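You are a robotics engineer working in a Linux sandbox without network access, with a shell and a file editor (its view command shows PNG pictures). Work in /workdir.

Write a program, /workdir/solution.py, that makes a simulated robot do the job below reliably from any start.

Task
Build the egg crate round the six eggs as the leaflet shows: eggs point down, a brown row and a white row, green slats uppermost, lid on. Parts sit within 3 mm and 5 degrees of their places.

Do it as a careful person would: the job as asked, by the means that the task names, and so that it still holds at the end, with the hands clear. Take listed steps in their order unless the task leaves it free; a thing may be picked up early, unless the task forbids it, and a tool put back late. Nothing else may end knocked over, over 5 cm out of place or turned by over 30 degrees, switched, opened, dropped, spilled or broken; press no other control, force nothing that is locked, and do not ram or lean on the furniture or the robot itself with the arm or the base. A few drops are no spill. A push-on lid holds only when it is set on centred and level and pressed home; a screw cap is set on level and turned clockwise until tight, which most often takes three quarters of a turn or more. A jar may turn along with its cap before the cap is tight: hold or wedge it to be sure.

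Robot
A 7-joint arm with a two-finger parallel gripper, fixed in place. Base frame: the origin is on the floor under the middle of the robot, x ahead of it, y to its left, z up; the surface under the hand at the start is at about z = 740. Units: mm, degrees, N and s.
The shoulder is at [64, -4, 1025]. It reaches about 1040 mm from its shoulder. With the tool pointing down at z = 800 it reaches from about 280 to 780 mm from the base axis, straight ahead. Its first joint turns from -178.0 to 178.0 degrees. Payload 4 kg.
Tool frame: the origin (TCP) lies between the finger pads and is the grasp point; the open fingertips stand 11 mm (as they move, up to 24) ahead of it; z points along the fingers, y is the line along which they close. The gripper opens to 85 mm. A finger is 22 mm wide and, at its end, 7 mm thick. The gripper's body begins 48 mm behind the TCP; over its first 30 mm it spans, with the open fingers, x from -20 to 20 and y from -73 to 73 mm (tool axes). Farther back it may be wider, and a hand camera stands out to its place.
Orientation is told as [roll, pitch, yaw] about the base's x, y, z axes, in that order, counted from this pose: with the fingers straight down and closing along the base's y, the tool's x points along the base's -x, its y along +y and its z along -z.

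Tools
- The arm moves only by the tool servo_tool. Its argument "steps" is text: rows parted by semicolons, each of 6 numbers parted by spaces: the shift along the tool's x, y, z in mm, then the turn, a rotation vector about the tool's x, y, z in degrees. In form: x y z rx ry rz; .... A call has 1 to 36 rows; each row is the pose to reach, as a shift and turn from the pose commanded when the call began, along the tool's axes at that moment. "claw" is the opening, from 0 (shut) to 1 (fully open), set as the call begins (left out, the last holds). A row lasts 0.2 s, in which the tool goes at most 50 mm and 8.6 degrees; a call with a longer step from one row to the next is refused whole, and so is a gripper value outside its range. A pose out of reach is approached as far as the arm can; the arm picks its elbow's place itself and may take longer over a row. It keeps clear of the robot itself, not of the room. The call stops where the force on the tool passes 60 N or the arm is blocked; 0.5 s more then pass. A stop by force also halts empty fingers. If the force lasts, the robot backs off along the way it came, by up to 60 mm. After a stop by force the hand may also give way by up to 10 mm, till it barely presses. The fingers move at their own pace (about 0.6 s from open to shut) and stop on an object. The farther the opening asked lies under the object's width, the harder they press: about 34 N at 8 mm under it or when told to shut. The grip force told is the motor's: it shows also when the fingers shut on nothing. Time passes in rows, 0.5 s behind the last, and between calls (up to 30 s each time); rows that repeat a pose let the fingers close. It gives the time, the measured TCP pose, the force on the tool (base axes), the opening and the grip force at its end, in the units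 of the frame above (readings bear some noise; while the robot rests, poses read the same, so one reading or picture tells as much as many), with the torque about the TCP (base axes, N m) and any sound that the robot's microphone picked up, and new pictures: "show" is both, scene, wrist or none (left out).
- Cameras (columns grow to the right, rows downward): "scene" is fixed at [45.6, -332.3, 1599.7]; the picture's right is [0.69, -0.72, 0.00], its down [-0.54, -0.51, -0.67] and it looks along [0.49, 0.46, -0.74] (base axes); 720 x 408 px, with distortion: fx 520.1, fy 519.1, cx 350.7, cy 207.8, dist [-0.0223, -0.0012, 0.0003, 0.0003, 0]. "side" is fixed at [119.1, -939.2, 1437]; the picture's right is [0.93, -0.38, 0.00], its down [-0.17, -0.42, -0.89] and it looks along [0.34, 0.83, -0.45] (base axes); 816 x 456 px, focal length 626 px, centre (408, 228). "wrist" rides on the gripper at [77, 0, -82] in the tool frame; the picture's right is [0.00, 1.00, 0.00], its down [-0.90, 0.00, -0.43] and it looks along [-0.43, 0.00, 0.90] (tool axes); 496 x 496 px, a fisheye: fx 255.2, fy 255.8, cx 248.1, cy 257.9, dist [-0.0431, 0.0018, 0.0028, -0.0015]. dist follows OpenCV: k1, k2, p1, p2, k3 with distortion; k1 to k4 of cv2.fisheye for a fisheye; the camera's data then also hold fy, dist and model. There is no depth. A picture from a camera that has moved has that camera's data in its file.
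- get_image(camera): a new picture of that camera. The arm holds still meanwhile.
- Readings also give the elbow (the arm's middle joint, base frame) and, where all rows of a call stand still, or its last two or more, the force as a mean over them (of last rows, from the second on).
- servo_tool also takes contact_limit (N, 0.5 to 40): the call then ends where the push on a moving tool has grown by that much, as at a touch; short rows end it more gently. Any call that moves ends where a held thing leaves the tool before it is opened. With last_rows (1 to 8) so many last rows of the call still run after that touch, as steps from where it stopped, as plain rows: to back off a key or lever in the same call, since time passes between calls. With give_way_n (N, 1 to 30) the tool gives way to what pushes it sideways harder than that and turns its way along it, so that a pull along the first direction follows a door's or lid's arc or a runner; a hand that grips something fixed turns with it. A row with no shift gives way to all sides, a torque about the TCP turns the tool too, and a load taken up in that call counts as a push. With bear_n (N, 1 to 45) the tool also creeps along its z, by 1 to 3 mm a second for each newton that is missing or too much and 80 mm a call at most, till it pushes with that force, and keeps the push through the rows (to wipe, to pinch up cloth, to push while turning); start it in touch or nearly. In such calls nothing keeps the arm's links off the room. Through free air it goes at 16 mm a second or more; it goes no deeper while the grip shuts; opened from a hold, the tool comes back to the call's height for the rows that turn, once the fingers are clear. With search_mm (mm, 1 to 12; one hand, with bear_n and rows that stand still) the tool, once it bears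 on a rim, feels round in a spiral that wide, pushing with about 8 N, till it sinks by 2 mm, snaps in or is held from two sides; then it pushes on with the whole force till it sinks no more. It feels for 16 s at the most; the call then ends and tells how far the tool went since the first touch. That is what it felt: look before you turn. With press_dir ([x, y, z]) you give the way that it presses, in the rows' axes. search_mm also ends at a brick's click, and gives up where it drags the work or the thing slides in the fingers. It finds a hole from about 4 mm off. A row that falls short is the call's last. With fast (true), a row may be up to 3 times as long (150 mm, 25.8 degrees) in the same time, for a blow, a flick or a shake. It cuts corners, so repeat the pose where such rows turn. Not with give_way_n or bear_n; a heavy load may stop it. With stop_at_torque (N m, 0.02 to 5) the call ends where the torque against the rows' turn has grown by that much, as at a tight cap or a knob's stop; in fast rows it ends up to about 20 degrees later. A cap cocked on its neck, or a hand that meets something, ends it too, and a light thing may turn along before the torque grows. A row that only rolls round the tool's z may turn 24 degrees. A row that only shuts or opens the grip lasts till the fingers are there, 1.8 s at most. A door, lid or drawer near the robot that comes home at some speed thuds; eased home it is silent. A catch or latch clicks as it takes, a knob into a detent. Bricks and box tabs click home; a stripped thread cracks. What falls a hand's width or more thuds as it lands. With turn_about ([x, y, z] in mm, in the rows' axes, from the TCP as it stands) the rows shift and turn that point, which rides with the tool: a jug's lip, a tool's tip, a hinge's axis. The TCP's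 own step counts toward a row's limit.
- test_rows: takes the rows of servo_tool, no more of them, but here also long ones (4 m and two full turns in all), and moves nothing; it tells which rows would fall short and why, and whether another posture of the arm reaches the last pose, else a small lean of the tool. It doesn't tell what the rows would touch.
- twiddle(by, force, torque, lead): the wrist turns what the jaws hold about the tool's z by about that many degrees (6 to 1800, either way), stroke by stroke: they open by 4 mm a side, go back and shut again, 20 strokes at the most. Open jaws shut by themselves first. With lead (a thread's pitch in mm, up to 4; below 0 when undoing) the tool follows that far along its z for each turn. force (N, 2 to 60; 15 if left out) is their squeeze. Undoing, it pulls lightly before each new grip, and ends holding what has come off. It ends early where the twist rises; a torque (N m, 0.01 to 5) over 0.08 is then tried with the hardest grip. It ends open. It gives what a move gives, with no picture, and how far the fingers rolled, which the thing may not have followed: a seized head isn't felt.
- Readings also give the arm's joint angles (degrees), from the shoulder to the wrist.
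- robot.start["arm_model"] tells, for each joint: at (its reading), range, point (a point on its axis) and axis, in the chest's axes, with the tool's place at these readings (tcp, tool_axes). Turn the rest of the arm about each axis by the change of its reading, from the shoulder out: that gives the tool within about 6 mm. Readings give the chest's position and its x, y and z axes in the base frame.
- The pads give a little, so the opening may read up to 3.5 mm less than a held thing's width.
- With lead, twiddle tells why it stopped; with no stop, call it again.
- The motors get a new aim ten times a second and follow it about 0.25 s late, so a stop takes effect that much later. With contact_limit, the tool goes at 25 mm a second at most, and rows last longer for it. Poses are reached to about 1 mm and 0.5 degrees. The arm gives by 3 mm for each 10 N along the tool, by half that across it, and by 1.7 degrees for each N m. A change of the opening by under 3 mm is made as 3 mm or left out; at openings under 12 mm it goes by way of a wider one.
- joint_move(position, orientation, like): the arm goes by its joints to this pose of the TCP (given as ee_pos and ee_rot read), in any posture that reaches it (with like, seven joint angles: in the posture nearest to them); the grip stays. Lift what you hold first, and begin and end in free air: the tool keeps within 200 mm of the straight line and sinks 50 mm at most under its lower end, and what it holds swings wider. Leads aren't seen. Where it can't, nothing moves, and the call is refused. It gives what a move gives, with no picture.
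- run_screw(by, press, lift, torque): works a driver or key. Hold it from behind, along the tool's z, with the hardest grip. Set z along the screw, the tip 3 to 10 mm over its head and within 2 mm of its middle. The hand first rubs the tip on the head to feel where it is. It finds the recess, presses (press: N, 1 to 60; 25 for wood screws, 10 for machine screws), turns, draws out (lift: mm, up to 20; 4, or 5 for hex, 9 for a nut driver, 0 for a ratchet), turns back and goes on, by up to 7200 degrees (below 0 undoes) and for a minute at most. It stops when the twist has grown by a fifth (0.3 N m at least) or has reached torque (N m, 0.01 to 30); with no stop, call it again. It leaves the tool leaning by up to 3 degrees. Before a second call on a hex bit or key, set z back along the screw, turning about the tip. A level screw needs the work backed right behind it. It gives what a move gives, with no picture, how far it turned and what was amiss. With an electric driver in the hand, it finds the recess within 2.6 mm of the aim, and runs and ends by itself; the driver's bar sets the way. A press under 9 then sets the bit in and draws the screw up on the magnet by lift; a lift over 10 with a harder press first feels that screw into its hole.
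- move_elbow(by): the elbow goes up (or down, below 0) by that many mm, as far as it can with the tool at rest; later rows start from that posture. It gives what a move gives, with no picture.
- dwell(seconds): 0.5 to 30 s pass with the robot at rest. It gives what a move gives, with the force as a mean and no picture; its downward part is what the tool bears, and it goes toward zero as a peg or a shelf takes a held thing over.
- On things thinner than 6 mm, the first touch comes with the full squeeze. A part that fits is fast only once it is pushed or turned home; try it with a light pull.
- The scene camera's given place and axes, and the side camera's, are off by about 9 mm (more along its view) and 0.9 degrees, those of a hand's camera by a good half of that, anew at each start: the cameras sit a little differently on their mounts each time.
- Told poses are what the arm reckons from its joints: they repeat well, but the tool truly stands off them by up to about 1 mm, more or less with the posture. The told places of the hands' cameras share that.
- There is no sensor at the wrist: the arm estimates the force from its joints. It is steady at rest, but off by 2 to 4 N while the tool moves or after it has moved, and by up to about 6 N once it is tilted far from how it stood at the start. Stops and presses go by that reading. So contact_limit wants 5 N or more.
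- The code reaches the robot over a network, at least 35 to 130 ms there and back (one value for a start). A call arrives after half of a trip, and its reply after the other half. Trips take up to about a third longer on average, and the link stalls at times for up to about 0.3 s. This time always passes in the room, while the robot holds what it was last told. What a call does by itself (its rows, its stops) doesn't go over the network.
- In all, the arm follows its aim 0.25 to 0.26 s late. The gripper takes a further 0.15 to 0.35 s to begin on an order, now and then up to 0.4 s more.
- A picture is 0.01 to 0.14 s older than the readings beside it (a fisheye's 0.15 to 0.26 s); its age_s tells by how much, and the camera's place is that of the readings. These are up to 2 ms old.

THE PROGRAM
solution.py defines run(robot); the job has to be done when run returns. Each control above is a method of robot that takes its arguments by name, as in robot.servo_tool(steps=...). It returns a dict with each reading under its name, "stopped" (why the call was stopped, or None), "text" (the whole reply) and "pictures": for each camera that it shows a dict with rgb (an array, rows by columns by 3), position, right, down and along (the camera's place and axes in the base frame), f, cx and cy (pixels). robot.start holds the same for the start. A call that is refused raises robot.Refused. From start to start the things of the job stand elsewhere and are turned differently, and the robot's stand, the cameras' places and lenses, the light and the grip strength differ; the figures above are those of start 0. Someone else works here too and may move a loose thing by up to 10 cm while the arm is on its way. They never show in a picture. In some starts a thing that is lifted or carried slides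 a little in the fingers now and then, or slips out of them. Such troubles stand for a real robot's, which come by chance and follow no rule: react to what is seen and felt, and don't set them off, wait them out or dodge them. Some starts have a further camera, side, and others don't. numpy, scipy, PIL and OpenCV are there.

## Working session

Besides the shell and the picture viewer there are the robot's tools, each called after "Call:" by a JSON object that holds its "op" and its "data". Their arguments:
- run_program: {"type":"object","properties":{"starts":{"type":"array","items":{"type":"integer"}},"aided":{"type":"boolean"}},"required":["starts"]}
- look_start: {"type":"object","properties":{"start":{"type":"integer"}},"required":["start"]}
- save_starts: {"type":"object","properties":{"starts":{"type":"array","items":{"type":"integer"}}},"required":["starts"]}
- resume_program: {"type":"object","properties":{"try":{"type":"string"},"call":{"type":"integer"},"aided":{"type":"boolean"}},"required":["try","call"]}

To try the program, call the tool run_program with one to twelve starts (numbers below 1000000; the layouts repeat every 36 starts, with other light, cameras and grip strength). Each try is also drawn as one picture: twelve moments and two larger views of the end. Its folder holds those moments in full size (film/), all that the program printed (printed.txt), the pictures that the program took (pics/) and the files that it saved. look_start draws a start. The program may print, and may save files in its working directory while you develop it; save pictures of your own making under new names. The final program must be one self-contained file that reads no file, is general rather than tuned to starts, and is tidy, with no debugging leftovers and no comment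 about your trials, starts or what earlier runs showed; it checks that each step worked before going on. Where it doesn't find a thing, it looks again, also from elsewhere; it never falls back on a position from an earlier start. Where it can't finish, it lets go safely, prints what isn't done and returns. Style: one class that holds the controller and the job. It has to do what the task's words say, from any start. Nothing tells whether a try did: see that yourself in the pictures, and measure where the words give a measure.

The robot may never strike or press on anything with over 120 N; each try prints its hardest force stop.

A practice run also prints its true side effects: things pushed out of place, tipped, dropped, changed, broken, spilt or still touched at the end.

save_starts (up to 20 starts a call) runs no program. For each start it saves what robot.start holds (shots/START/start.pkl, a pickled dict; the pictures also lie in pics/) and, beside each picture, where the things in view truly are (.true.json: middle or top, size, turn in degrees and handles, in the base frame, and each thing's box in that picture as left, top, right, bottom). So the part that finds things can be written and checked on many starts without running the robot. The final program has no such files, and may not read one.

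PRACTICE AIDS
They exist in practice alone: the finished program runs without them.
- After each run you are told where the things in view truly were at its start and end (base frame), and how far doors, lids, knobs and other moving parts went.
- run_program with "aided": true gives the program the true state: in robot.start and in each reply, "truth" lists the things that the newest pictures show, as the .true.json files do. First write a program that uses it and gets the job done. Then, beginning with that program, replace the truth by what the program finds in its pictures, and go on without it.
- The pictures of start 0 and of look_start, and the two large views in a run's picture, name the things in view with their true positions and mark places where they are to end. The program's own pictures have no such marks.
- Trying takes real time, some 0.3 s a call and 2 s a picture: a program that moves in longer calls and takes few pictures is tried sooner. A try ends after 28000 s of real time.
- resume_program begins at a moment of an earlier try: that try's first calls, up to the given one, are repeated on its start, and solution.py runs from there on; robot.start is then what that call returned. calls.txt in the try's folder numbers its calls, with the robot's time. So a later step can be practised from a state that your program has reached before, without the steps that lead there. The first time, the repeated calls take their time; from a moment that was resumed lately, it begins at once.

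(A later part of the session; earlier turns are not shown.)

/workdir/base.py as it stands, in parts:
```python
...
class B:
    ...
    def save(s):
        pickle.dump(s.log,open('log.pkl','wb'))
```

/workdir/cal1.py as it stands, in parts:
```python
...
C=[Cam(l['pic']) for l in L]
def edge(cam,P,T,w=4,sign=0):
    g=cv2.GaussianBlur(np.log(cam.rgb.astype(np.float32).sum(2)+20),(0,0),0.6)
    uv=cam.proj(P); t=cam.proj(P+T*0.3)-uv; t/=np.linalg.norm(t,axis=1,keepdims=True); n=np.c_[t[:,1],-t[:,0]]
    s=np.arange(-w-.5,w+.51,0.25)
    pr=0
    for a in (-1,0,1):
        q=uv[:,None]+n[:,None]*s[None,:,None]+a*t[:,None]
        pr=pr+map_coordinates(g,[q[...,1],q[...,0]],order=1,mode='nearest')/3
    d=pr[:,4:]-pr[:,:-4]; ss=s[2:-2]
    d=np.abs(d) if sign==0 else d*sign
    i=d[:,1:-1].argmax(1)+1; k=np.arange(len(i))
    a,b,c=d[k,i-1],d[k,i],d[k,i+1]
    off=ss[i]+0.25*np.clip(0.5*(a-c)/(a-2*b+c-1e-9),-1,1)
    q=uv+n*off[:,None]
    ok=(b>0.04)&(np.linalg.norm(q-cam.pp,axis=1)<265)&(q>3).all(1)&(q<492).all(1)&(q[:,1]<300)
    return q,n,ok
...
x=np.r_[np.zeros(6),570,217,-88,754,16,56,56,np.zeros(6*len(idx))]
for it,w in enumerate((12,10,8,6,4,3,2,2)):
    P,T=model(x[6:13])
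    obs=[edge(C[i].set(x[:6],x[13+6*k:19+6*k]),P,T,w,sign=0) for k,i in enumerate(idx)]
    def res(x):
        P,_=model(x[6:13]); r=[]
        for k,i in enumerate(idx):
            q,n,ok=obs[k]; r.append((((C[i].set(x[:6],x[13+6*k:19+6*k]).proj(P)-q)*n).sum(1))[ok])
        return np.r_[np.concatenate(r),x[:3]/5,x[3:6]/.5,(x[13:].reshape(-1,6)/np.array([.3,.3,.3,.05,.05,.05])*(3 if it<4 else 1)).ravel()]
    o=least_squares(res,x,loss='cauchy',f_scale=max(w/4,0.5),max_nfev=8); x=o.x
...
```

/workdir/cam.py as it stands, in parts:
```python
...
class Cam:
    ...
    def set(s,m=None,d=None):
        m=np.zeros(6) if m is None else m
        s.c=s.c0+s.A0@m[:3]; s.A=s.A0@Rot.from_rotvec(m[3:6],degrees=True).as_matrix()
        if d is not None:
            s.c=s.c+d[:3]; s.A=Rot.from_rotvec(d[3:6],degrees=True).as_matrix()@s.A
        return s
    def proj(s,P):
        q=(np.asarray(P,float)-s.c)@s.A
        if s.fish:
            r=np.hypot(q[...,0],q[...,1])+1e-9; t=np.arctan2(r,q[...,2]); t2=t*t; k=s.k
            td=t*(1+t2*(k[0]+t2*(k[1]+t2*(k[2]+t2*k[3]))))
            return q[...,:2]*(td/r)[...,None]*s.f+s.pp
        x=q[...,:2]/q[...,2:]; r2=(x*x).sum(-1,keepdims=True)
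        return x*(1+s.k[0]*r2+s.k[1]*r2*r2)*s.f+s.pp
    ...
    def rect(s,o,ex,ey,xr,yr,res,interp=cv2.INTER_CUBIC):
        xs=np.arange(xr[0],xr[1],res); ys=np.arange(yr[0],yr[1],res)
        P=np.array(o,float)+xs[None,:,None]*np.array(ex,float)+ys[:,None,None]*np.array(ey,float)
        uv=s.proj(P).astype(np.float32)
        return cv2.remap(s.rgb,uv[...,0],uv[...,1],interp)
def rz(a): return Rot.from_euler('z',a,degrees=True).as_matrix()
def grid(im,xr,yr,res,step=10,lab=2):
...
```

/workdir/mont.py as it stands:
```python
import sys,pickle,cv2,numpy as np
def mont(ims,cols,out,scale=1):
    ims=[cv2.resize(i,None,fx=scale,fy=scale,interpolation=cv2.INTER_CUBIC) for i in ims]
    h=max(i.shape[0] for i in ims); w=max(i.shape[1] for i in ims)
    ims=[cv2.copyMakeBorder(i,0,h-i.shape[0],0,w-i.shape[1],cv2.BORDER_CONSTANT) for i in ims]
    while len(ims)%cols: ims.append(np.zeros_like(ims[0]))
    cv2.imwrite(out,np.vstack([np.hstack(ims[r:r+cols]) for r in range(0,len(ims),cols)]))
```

View /workdir/v/a.png

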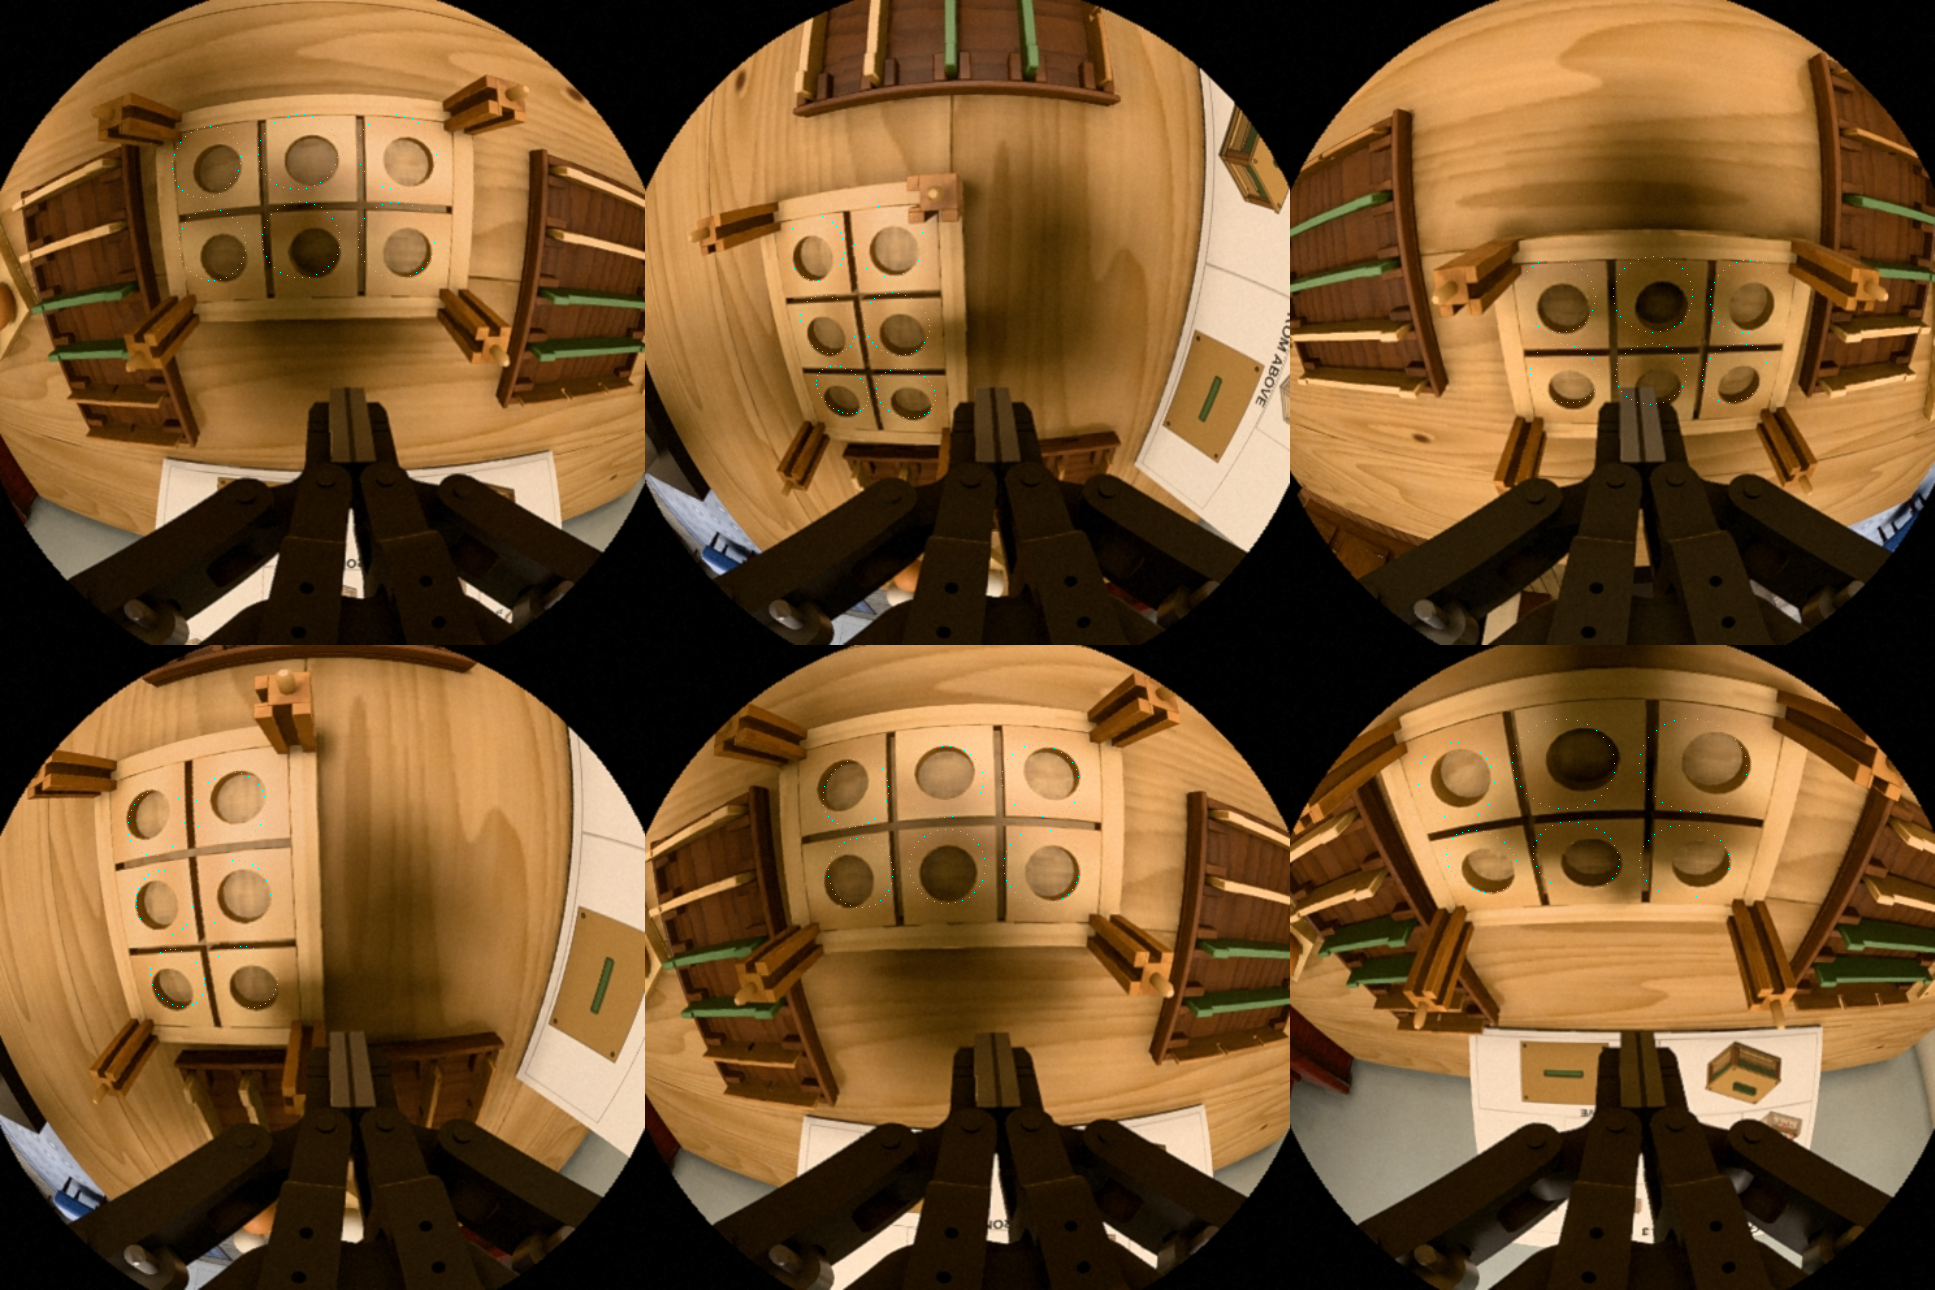

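```bash
cd /workdir; python3 - <<'E'
s=open('cal1.py').read()
s=s.replace("for it,w in enumerate((12,10,8,6,4,3,2,2)):","""res_=0.5
yy,xx=np.mgrid[-58:58:res_,-86:86:res_]
tp=np.ones_like(xx,dtype=np.float32)
for i in(-1,0,1):
    for j in(-1,1): tp[np.hypot(xx-56*i,yy-28*j)<16]=0.6
tp[((abs(yy)<2.5)|(abs(abs(xx)-28)<2.5))&(abs(xx)<83)&(abs(yy)<55)]=0.2
def hp(g): return cv2.GaussianBlur(g,(0,0),1.5)-cv2.GaussianBlur(g,(0,0),12)
R=rz(-88); pts=[]
P0=np.array([[i*56,j*28,0] for i in(-1,0,1) for j in(-1,1)])
for i in idx:
    im=C[i].rect([570,217,754],R[:,0],R[:,1],(-116,116),(-88,88),res_)
    m=cv2.matchTemplate(hp(np.log(im.sum(2).astype(np.float32)+20)),hp(np.log(tp)),cv2.TM_CCOEFF_NORMED)
    _,v,_,l=cv2.minMaxLoc(m); d=np.array(l)*res_-30; print(i,round(v,2),d)
    pts.append(C[i].proj((P0+np.r_[d,0])@R.T+[570,217,754]))
def r0(x): return np.r_[np.concatenate([(C[i].set(x[:6]).proj(P0@R.T+[570,217,754])-pts[k]).ravel() for k,i in enumerate(idx)]),x[:3]/3,x[3:]/.3]
x[:6]=least_squares(r0,x[:6],loss='cauchy').x; print(x[:6])
for it,w in enumerate((4,3,3,2,2,2)):""").replace("sign=0) for k","sign=1) for k").replace("(3 if it<4 else 1)","(10 if it<3 else 3)")
open('cal1.py','w').write('import numpy; numpy.set_printoptions(suppress=True,linewidth=150)\n'+s)
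E
export OMP_NUM_THREADS=1; time python3 cal1.py
```

```text
1 0.49 [-10.5  14.5]
2 0.56 [-3.   1.5]
3 0.58 [4.  2.5]
4 0.42 [ 9. -2.]
5 0.34 [ 11. -10.]
6 0.45 [  2.5 -16.5]
7 0.58 [ -4.5 -16.5]
8 0.54 [ -5.5 -17. ]
9 0.51 [ -0.5 -17.5]
10 0.52 [  1.5 -16.5]
11 0.32 [ 11.5 -11.5]
12 0.45 [12.5 -6. ]
13 0.34 [10. -8.]
14 0.52 [5.  1.5]
15 0.58 [1. 2.]
16 0.55 [3.5 2.5]
17 0.43 [-5.5 -4. ]
18 0.54 [-6. -9.]
19 0.53 [-6.5 -8. ]
20 0.5 [-8.  -5.5]
21 0.52 [-9.5 -2. ]
22 0.32 [-16.5  -4.5]
23 0.37 [-3.5 -5. ]
[-1.63492927 -2.73064678 11.68397813  0.06365435 -1.47855385 -0.98006742]
[ -2.29  -2.28  11.11  -0.1   -1.44  -0.96 570.26 217.14 -88.03 752.99  13.92  56.03  55.57] 0.5466848380682375 1445
[ -6.42  -2.29  10.54  -0.22  -0.49  -0.57 569.76 217.33 -88.21 750.34  13.88  55.95  55.67] 0.35158187142323727 1935
[ -7.15  -1.25  10.79   0.07  -0.33  -0.56 569.62 217.34 -88.26 749.04  14.4   56.04  55.89] 0.25914063106644414 1935
[ -7.14  -1.32  10.82   0.06  -0.33  -0.6  569.65 217.25 -88.23 748.54  14.64  56.05  55.9 ] 0.19070002961947968 1745
[ -7.13  -1.31  10.81   0.06  -0.33  -0.61 569.65 217.24 -88.22 748.53  14.65  56.05  55.9 ] 0.1835448424355718 1720
[ -7.18  -1.28  10.71   0.05  -0.29  -0.74 569.81 217.07 -88.08 749.01  14.57  55.96  55.8 ] 0.18309707094126915 1718
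[[-0.01 -0.    0.   -0.    0.    0.  ]
 [ 0.01 -0.   -0.01 -0.   -0.   -0.  ]
 [ 0.01  0.07 -0.01  0.   -0.   -0.  ]
 [-0.01  0.02  0.    0.    0.   -0.  ]
 [-0.33  0.    0.   -0.    0.   -0.  ]
 [ 0.01 -0.03 -0.   -0.   -0.    0.  ]
 [ 0.07  0.02 -0.01  0.   -0.   -0.  ]
 [ 0.03  0.03 -0.    0.   -0.   -0.  ]
 [-0.03 -0.    0.03 -0.    0.    0.  ]
 [ 0.69 -0.02 -0.01 -0.   -0.    0.  ]
 [-0.   -0.    0.   -0.    0.    0.  ]
 [-0.03 -0.    0.01 -0.    0.   -0.  ]
 [-0.    0.01 -0.    0.    0.   -0.  ]
 [ 0.01 -0.01 -0.   -0.   -0.    0.  ]
 [ 0.18 -0.04  0.01 -0.   -0.    0.  ]
 [ 0.03  0.01 -0.01  0.   -0.   -0.  ]
 [-0.   -0.43 -0.76 -0.    0.    0.  ]
 [-0.09 -0.02  0.01 -0.    0.   -0.  ]
 [ 0.54 -0.39 -0.01 -0.   -0.   -0.  ]
 [-0.    0.04 -0.02  0.    0.    0.  ]
 [ 0.5   0.01  0.    0.   -0.    0.  ]
 [-0.02 -0.01  0.94 -0.    0.   -0.  ]
 [-0.01  0.    0.03 -0.    0.    0.  ]]
real	0m5.450s
user	0m5.390s
sys	0m0.080s
```

```bash
cd /workdir; cat > r1.py <<'E'
from cam import *
L=pickle.load(open('runs/005_start0/log.pkl','rb'))
x=np.load('cal0.npy'); C=[Cam(l['pic'],x[:6]) for l in L]
R=rz(x[8]); o=np.r_[x[6:8],0]
xr,yr=(-110,110),(-80,80)
mont([grid(C[i].rect(o+[0,0,x[9]],R[:,0],R[:,1],xr,yr,0.25),xr,yr,0.25) for i in (1,17,15,21)],2,'v/a.png')
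E
python3 r1.py
```

```text
(no output)
```

View /workdir/v/a.png

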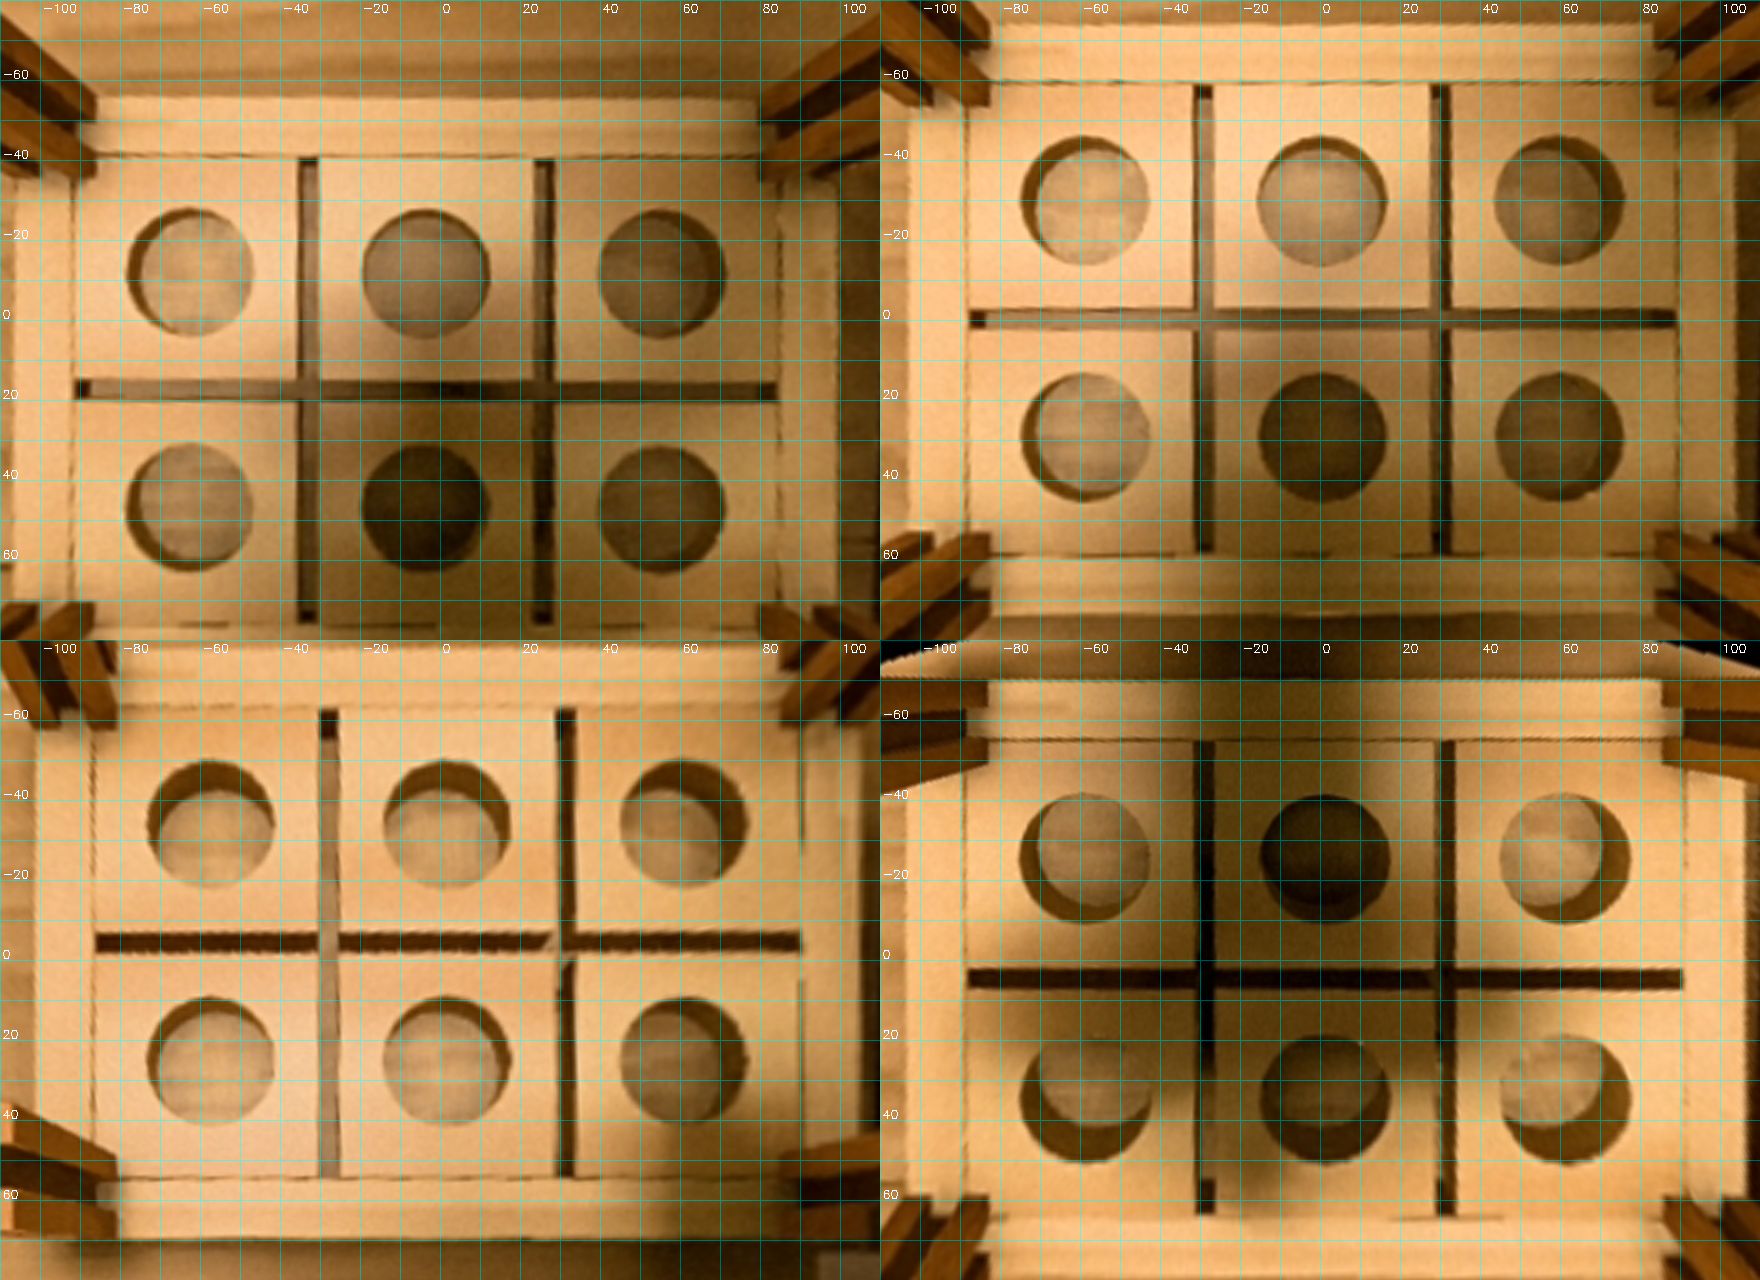

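```bash
cd /workdir; cat > cal2.py <<'E'
from cam import *
np.set_printoptions(suppress=True,linewidth=150)
L=pickle.load(open('runs/005_start0/log.pkl','rb'))
C=[Cam(l['pic']) for l in L]
src=open('cal1.py').read(); exec(src[src.index('def edge'):src.index('ang=np')])
ang=np.linspace(0,2*np.pi,32,endpoint=False)
def model(g):
    x,y,yaw,z,r,px,py,gw=g
    P=[np.c_[i*px+r*np.cos(ang),j*py/2+r*np.sin(ang),0*ang] for i in(-1,0,1) for j in(-1,1)]
    T=[np.c_[-np.sin(ang),np.cos(ang),0*ang]]*6
    t=np.linspace(-22,22,9)
    for i in(-1,0,1):
        for j in(-1,1):
            P.append(np.c_[i*px+t,0*t+j*gw/2,0*t]); T.append(np.tile([-j,0,0],(9,1)))
            for s in(-1,1):
                if abs(i+s)<=1:
                    P.append(np.c_[0*t+i*px+s*(px-gw)/2,j*py/2+t,0*t]); T.append(np.tile([0,-s,0],(9,1)))
    return np.concatenate(P)@rz(yaw).T+[x,y,z],np.concatenate(T)@rz(yaw).T
idx=list(range(2,24))
x=np.r_[np.load('cal0.npy')[:6],570,217,-88,757,15,56,56,4.6,np.zeros(6*len(idx))]
for it,w in enumerate((3,3,2,2,2,2)):
    P,T=model(x[6:14])
    obs=[edge(C[i].set(x[:6],x[14+6*k:20+6*k]),P,T,w,sign=-1) for k,i in enumerate(idx)]
    wt=None
    for sub in range(3):
        def raw(x):
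            P,_=model(x[6:14]); r=[]
            for k,i in enumerate(idx):
                q,n,ok=obs[k]; r.append((((C[i].set(x[:6],x[14+6*k:20+6*k]).proj(P)-q)*n).sum(1))[ok])
            return np.concatenate(r)
        r=raw(x); wt=1/np.sqrt(1+(r/(0.25*w))**2)
        def res(x): return np.r_[raw(x)*wt,x[:3]/5,x[3:6]/.5,(x[14:].reshape(-1,6)/np.array([.3,.3,.3,.05,.05,.05])*(10 if it<3 else 1)).ravel()]
        o=least_squares(res,x,max_nfev=3); x=o.x
    print(np.round(x[:14],2),np.median(np.abs(raw(x))),len(o.fun))
print(np.round(x[14:].reshape(-1,6),2))
np.save('cal0b.npy',x)
E
export OMP_NUM_THREADS=1; time python3 cal2.py
```

```text
[ -7.09  -1.1   10.92   0.13  -0.35  -0.6  569.69 217.27 -88.24 758.76  15.08  56.03  56.06   4.52] 0.22220082178001302 5699
[ -7.07  -1.08  10.94   0.13  -0.36  -0.6  569.7  217.28 -88.25 758.78  15.09  56.02  56.05   4.48] 0.21604048830682035 5677
[ -7.08  -1.1   10.94   0.13  -0.36  -0.58 569.69 217.31 -88.26 758.73  15.09  56.02  56.06   4.57] 0.21158799418954552 5676
[ -7.21  -1.13  10.82   0.11  -0.34  -0.5  569.65 217.42 -88.33 758.79  15.09  56.04  56.05   4.59] 0.17889016237814384 5678
[ -7.21  -1.14  10.81   0.11  -0.34  -0.5  569.64 217.42 -88.33 758.78  15.09  56.04  56.05   4.6 ] 0.18339188238410448 5677
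[ -7.21  -1.13  10.81   0.11  -0.34  -0.5  569.64 217.42 -88.33 758.78  15.09  56.04  56.05   4.6 ] 0.18358606926297774 5677
[[-0.04 -0.04 -0.13  0.    0.    0.  ]
 [-0.03  0.13 -0.09  0.02 -0.   -0.01]
 [-0.04  0.15 -0.02  0.02  0.   -0.01]
 [-0.09 -0.01  0.08 -0.    0.01 -0.  ]
 [ 0.03 -0.3  -0.09 -0.03 -0.01  0.01]
 [ 0.05  0.01  0.1   0.    0.   -0.01]
 [-0.    0.03 -0.04  0.01 -0.    0.  ]
 [ 0.02  0.01 -0.02 -0.   -0.01 -0.01]
 [ 0.06 -0.05 -0.04 -0.01 -0.01 -0.  ]
 [-0.06 -0.   -0.01  0.    0.    0.  ]
 [-0.04  0.09  0.01  0.01  0.01  0.  ]
 [-0.01  0.    0.01 -0.    0.   -0.01]
 [ 0.03 -0.08 -0.08 -0.   -0.01  0.01]
 [ 0.03 -0.06  0.15 -0.01  0.01  0.01]
 [ 0.01 -0.01  0.06  0.    0.   -0.  ]
 [-0.11 -0.07 -0.06 -0.01  0.01  0.01]
 [-0.13 -0.05  0.02 -0.01  0.01 -0.  ]
 [ 0.28 -0.28  0.07 -0.03 -0.02  0.  ]
 [ 0.03  0.14  0.05  0.01 -0.    0.01]
 [ 0.06  0.16  0.07  0.01 -0.01  0.01]
 [-0.16  0.15 -0.03  0.01  0.01 -0.01]
 [ 0.11  0.09  0.    0.01 -0.01  0.01]]
real	0m9.902s
user	0m9.779s
sys	0m0.116s
```

```bash
cd /workdir; cat > r1.py <<'E'
from cam import *
L=pickle.load(open('runs/005_start0/log.pkl','rb'))
x=np.load('cal0b.npy'); C=[Cam(l['pic'],x[:6],x[14+6*(i-2):20+6*(i-2)] if 2<=i<24 else None) for i,l in enumerate(L)]
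R=rz(x[8]); o=np.r_[x[6:8],0]
ims=[]
for sx,vs in ((-1,(14,15,3,12,18,17,21,23)),(1,(8,7,10,12,18,19,21,40))):
  for i in vs:
    xr,yr=(70,106),(42,78)
    ims.append(grid(C[i].rect(o+[0,0,821],R[:,0]*sx,R[:,1],xr,yr,0.08),xr,yr,0.08,2,2))
mont(ims,4,'v/a.png')
E
python3 r1.py
```

```text
(no output)
```

View /workdir/v/a.png

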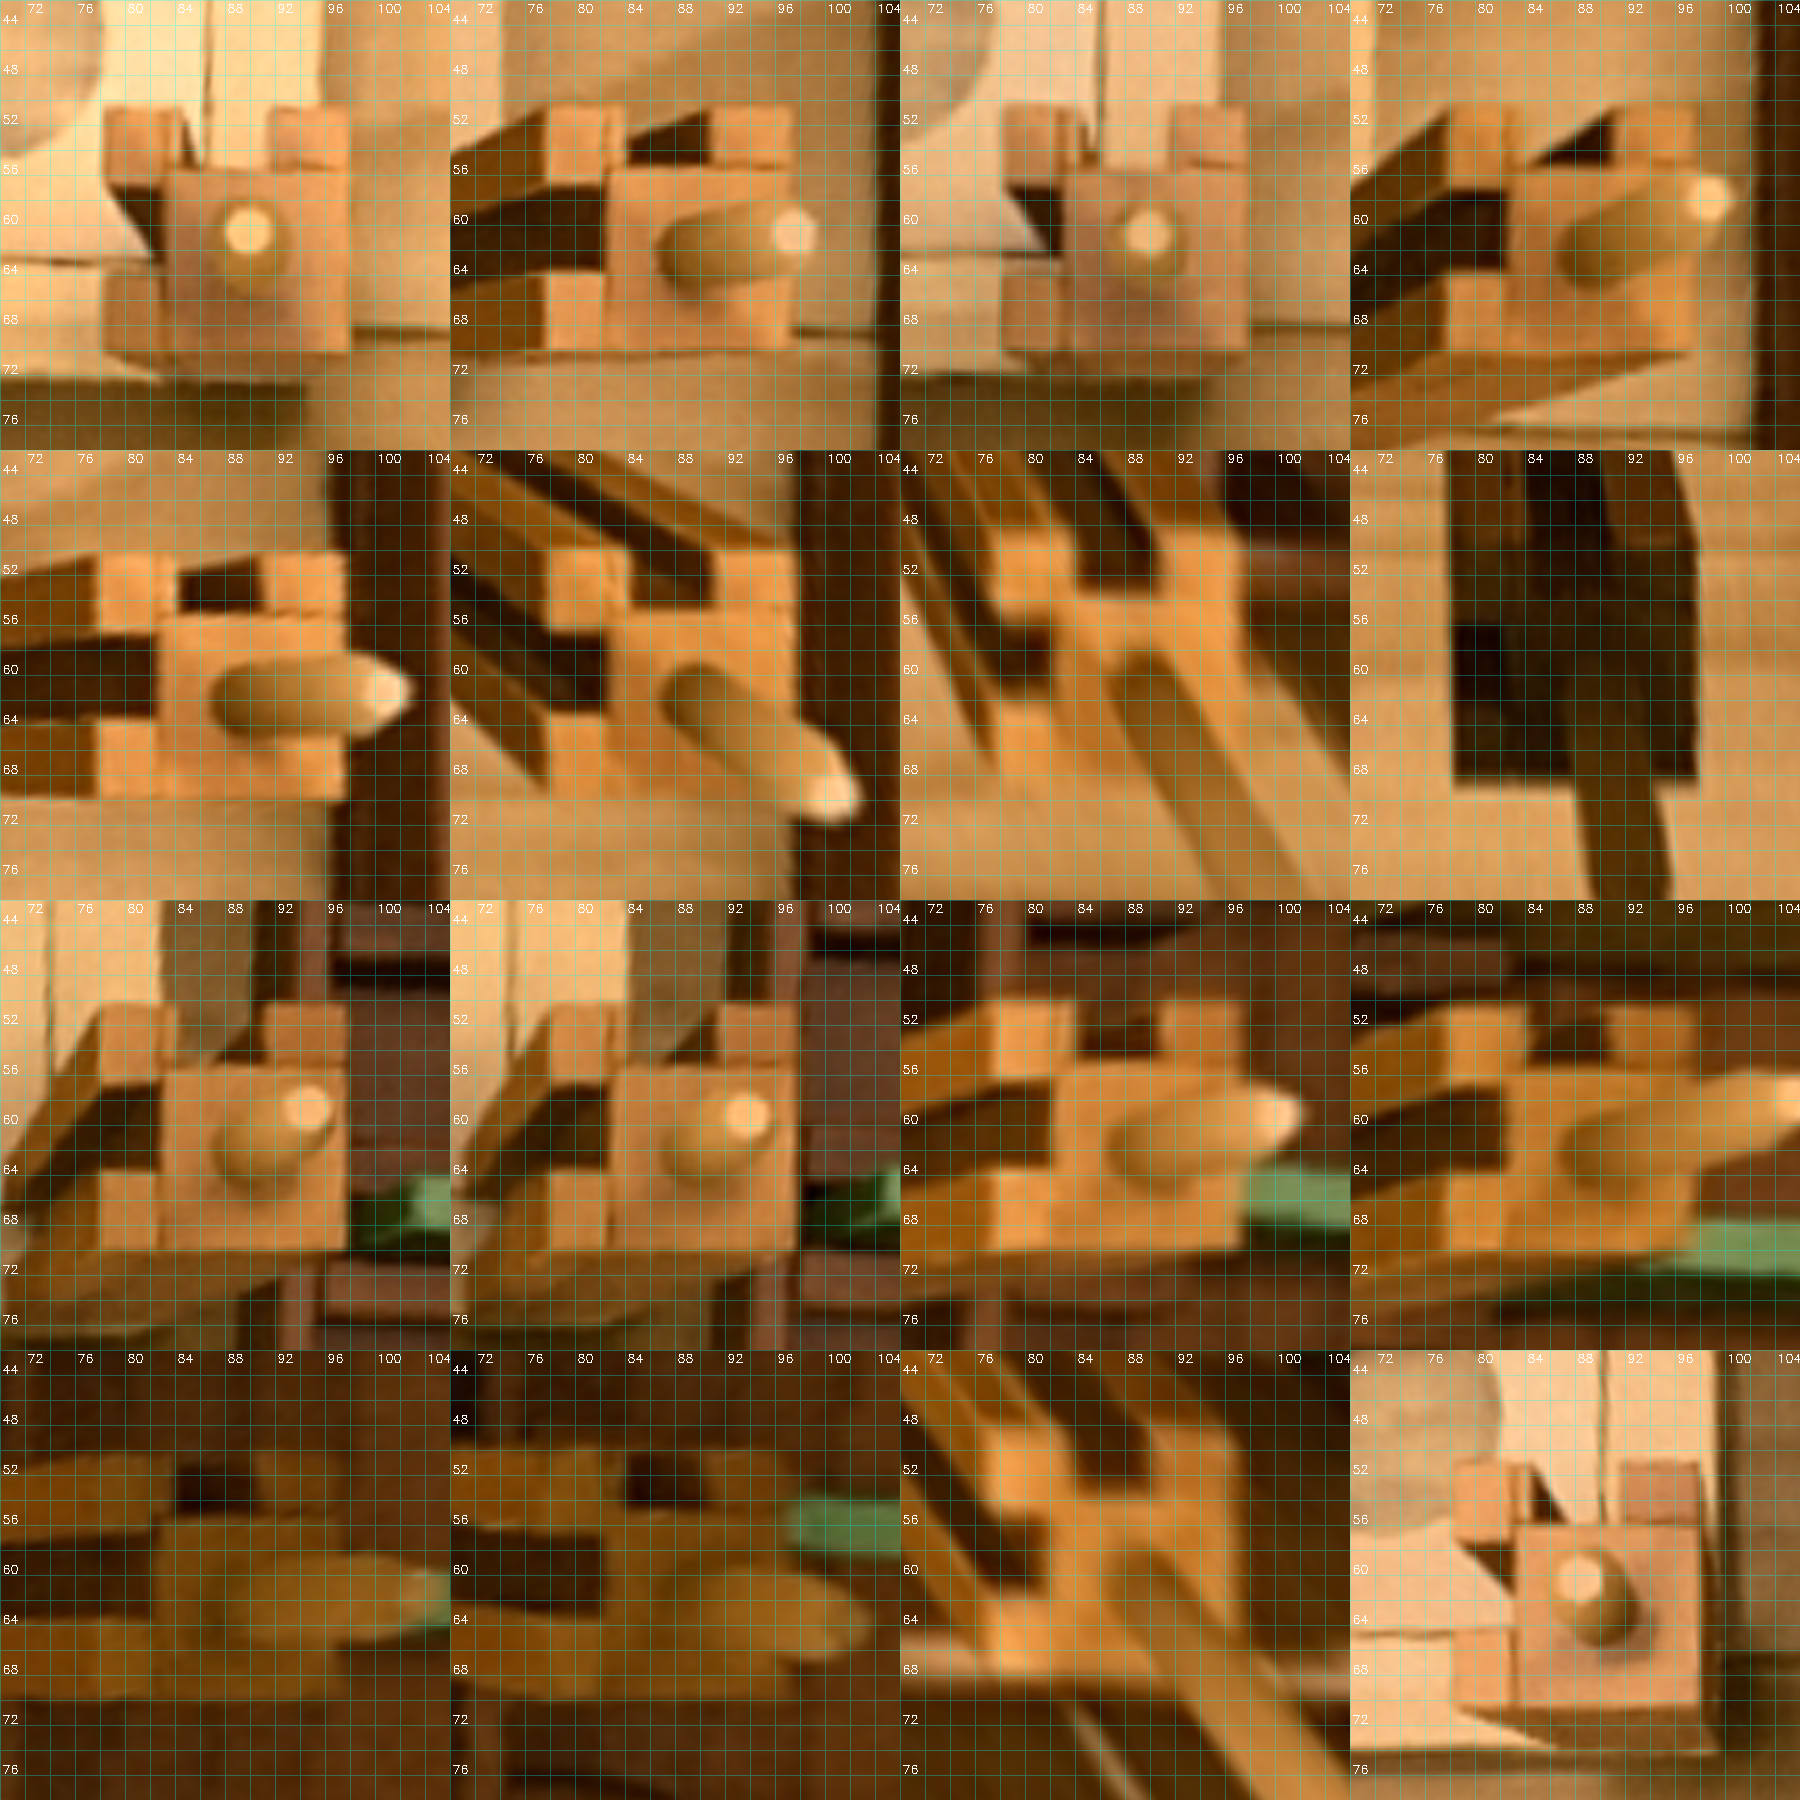

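```bash
cd /workdir; cat > r2.py <<'E'
from cam import *
L=pickle.load(open('runs/005_start0/log.pkl','rb'))
x=np.load('cal0b.npy'); C=[Cam(l['pic'],x[:6]) for i,l in enumerate(L)]
def g(im): return (255*(im/255.)**0.6).astype(np.uint8)
ims=[]
def face(i,c,yaw,t,half):
    R=rz(yaw); xr,yr=(-100,100),(-790,-735)
    o=np.r_[c,0]-R[:,1]*t/2
    ims.append(grid(g(C[i].rect(o,R[:,0],[0,0,-1],xr,yr,0.12)),xr,yr,0.12,5,2))
face(25,[541,463],-88,6,90); face(27,[716.5,468],-88,4,90); face(45,[548,38],-86,6,90); face(44,[724,51],-86,4,90)
mont(ims,1,'v/a.png')
ims=[]
for i,c,yaw,z in ((30,[541,463],-88,756),(32,[716.5,468],-88,756),(31,[629,465],-88,756),(42,[768,54],-86,756),(41,[724,51],-86,756),(28,[541,463],-88,756)):
    R=rz(yaw); xr,yr=(-105,-30),(-35,35)
    ims.append(grid(g(C[i].rect(np.r_[c,z],R[:,0],R[:,1],xr,yr,0.125)),xr,yr,0.125,5,2))
mont(ims,3,'v/b.png')
E
python3 r2.py
```

```text
(no output)
```

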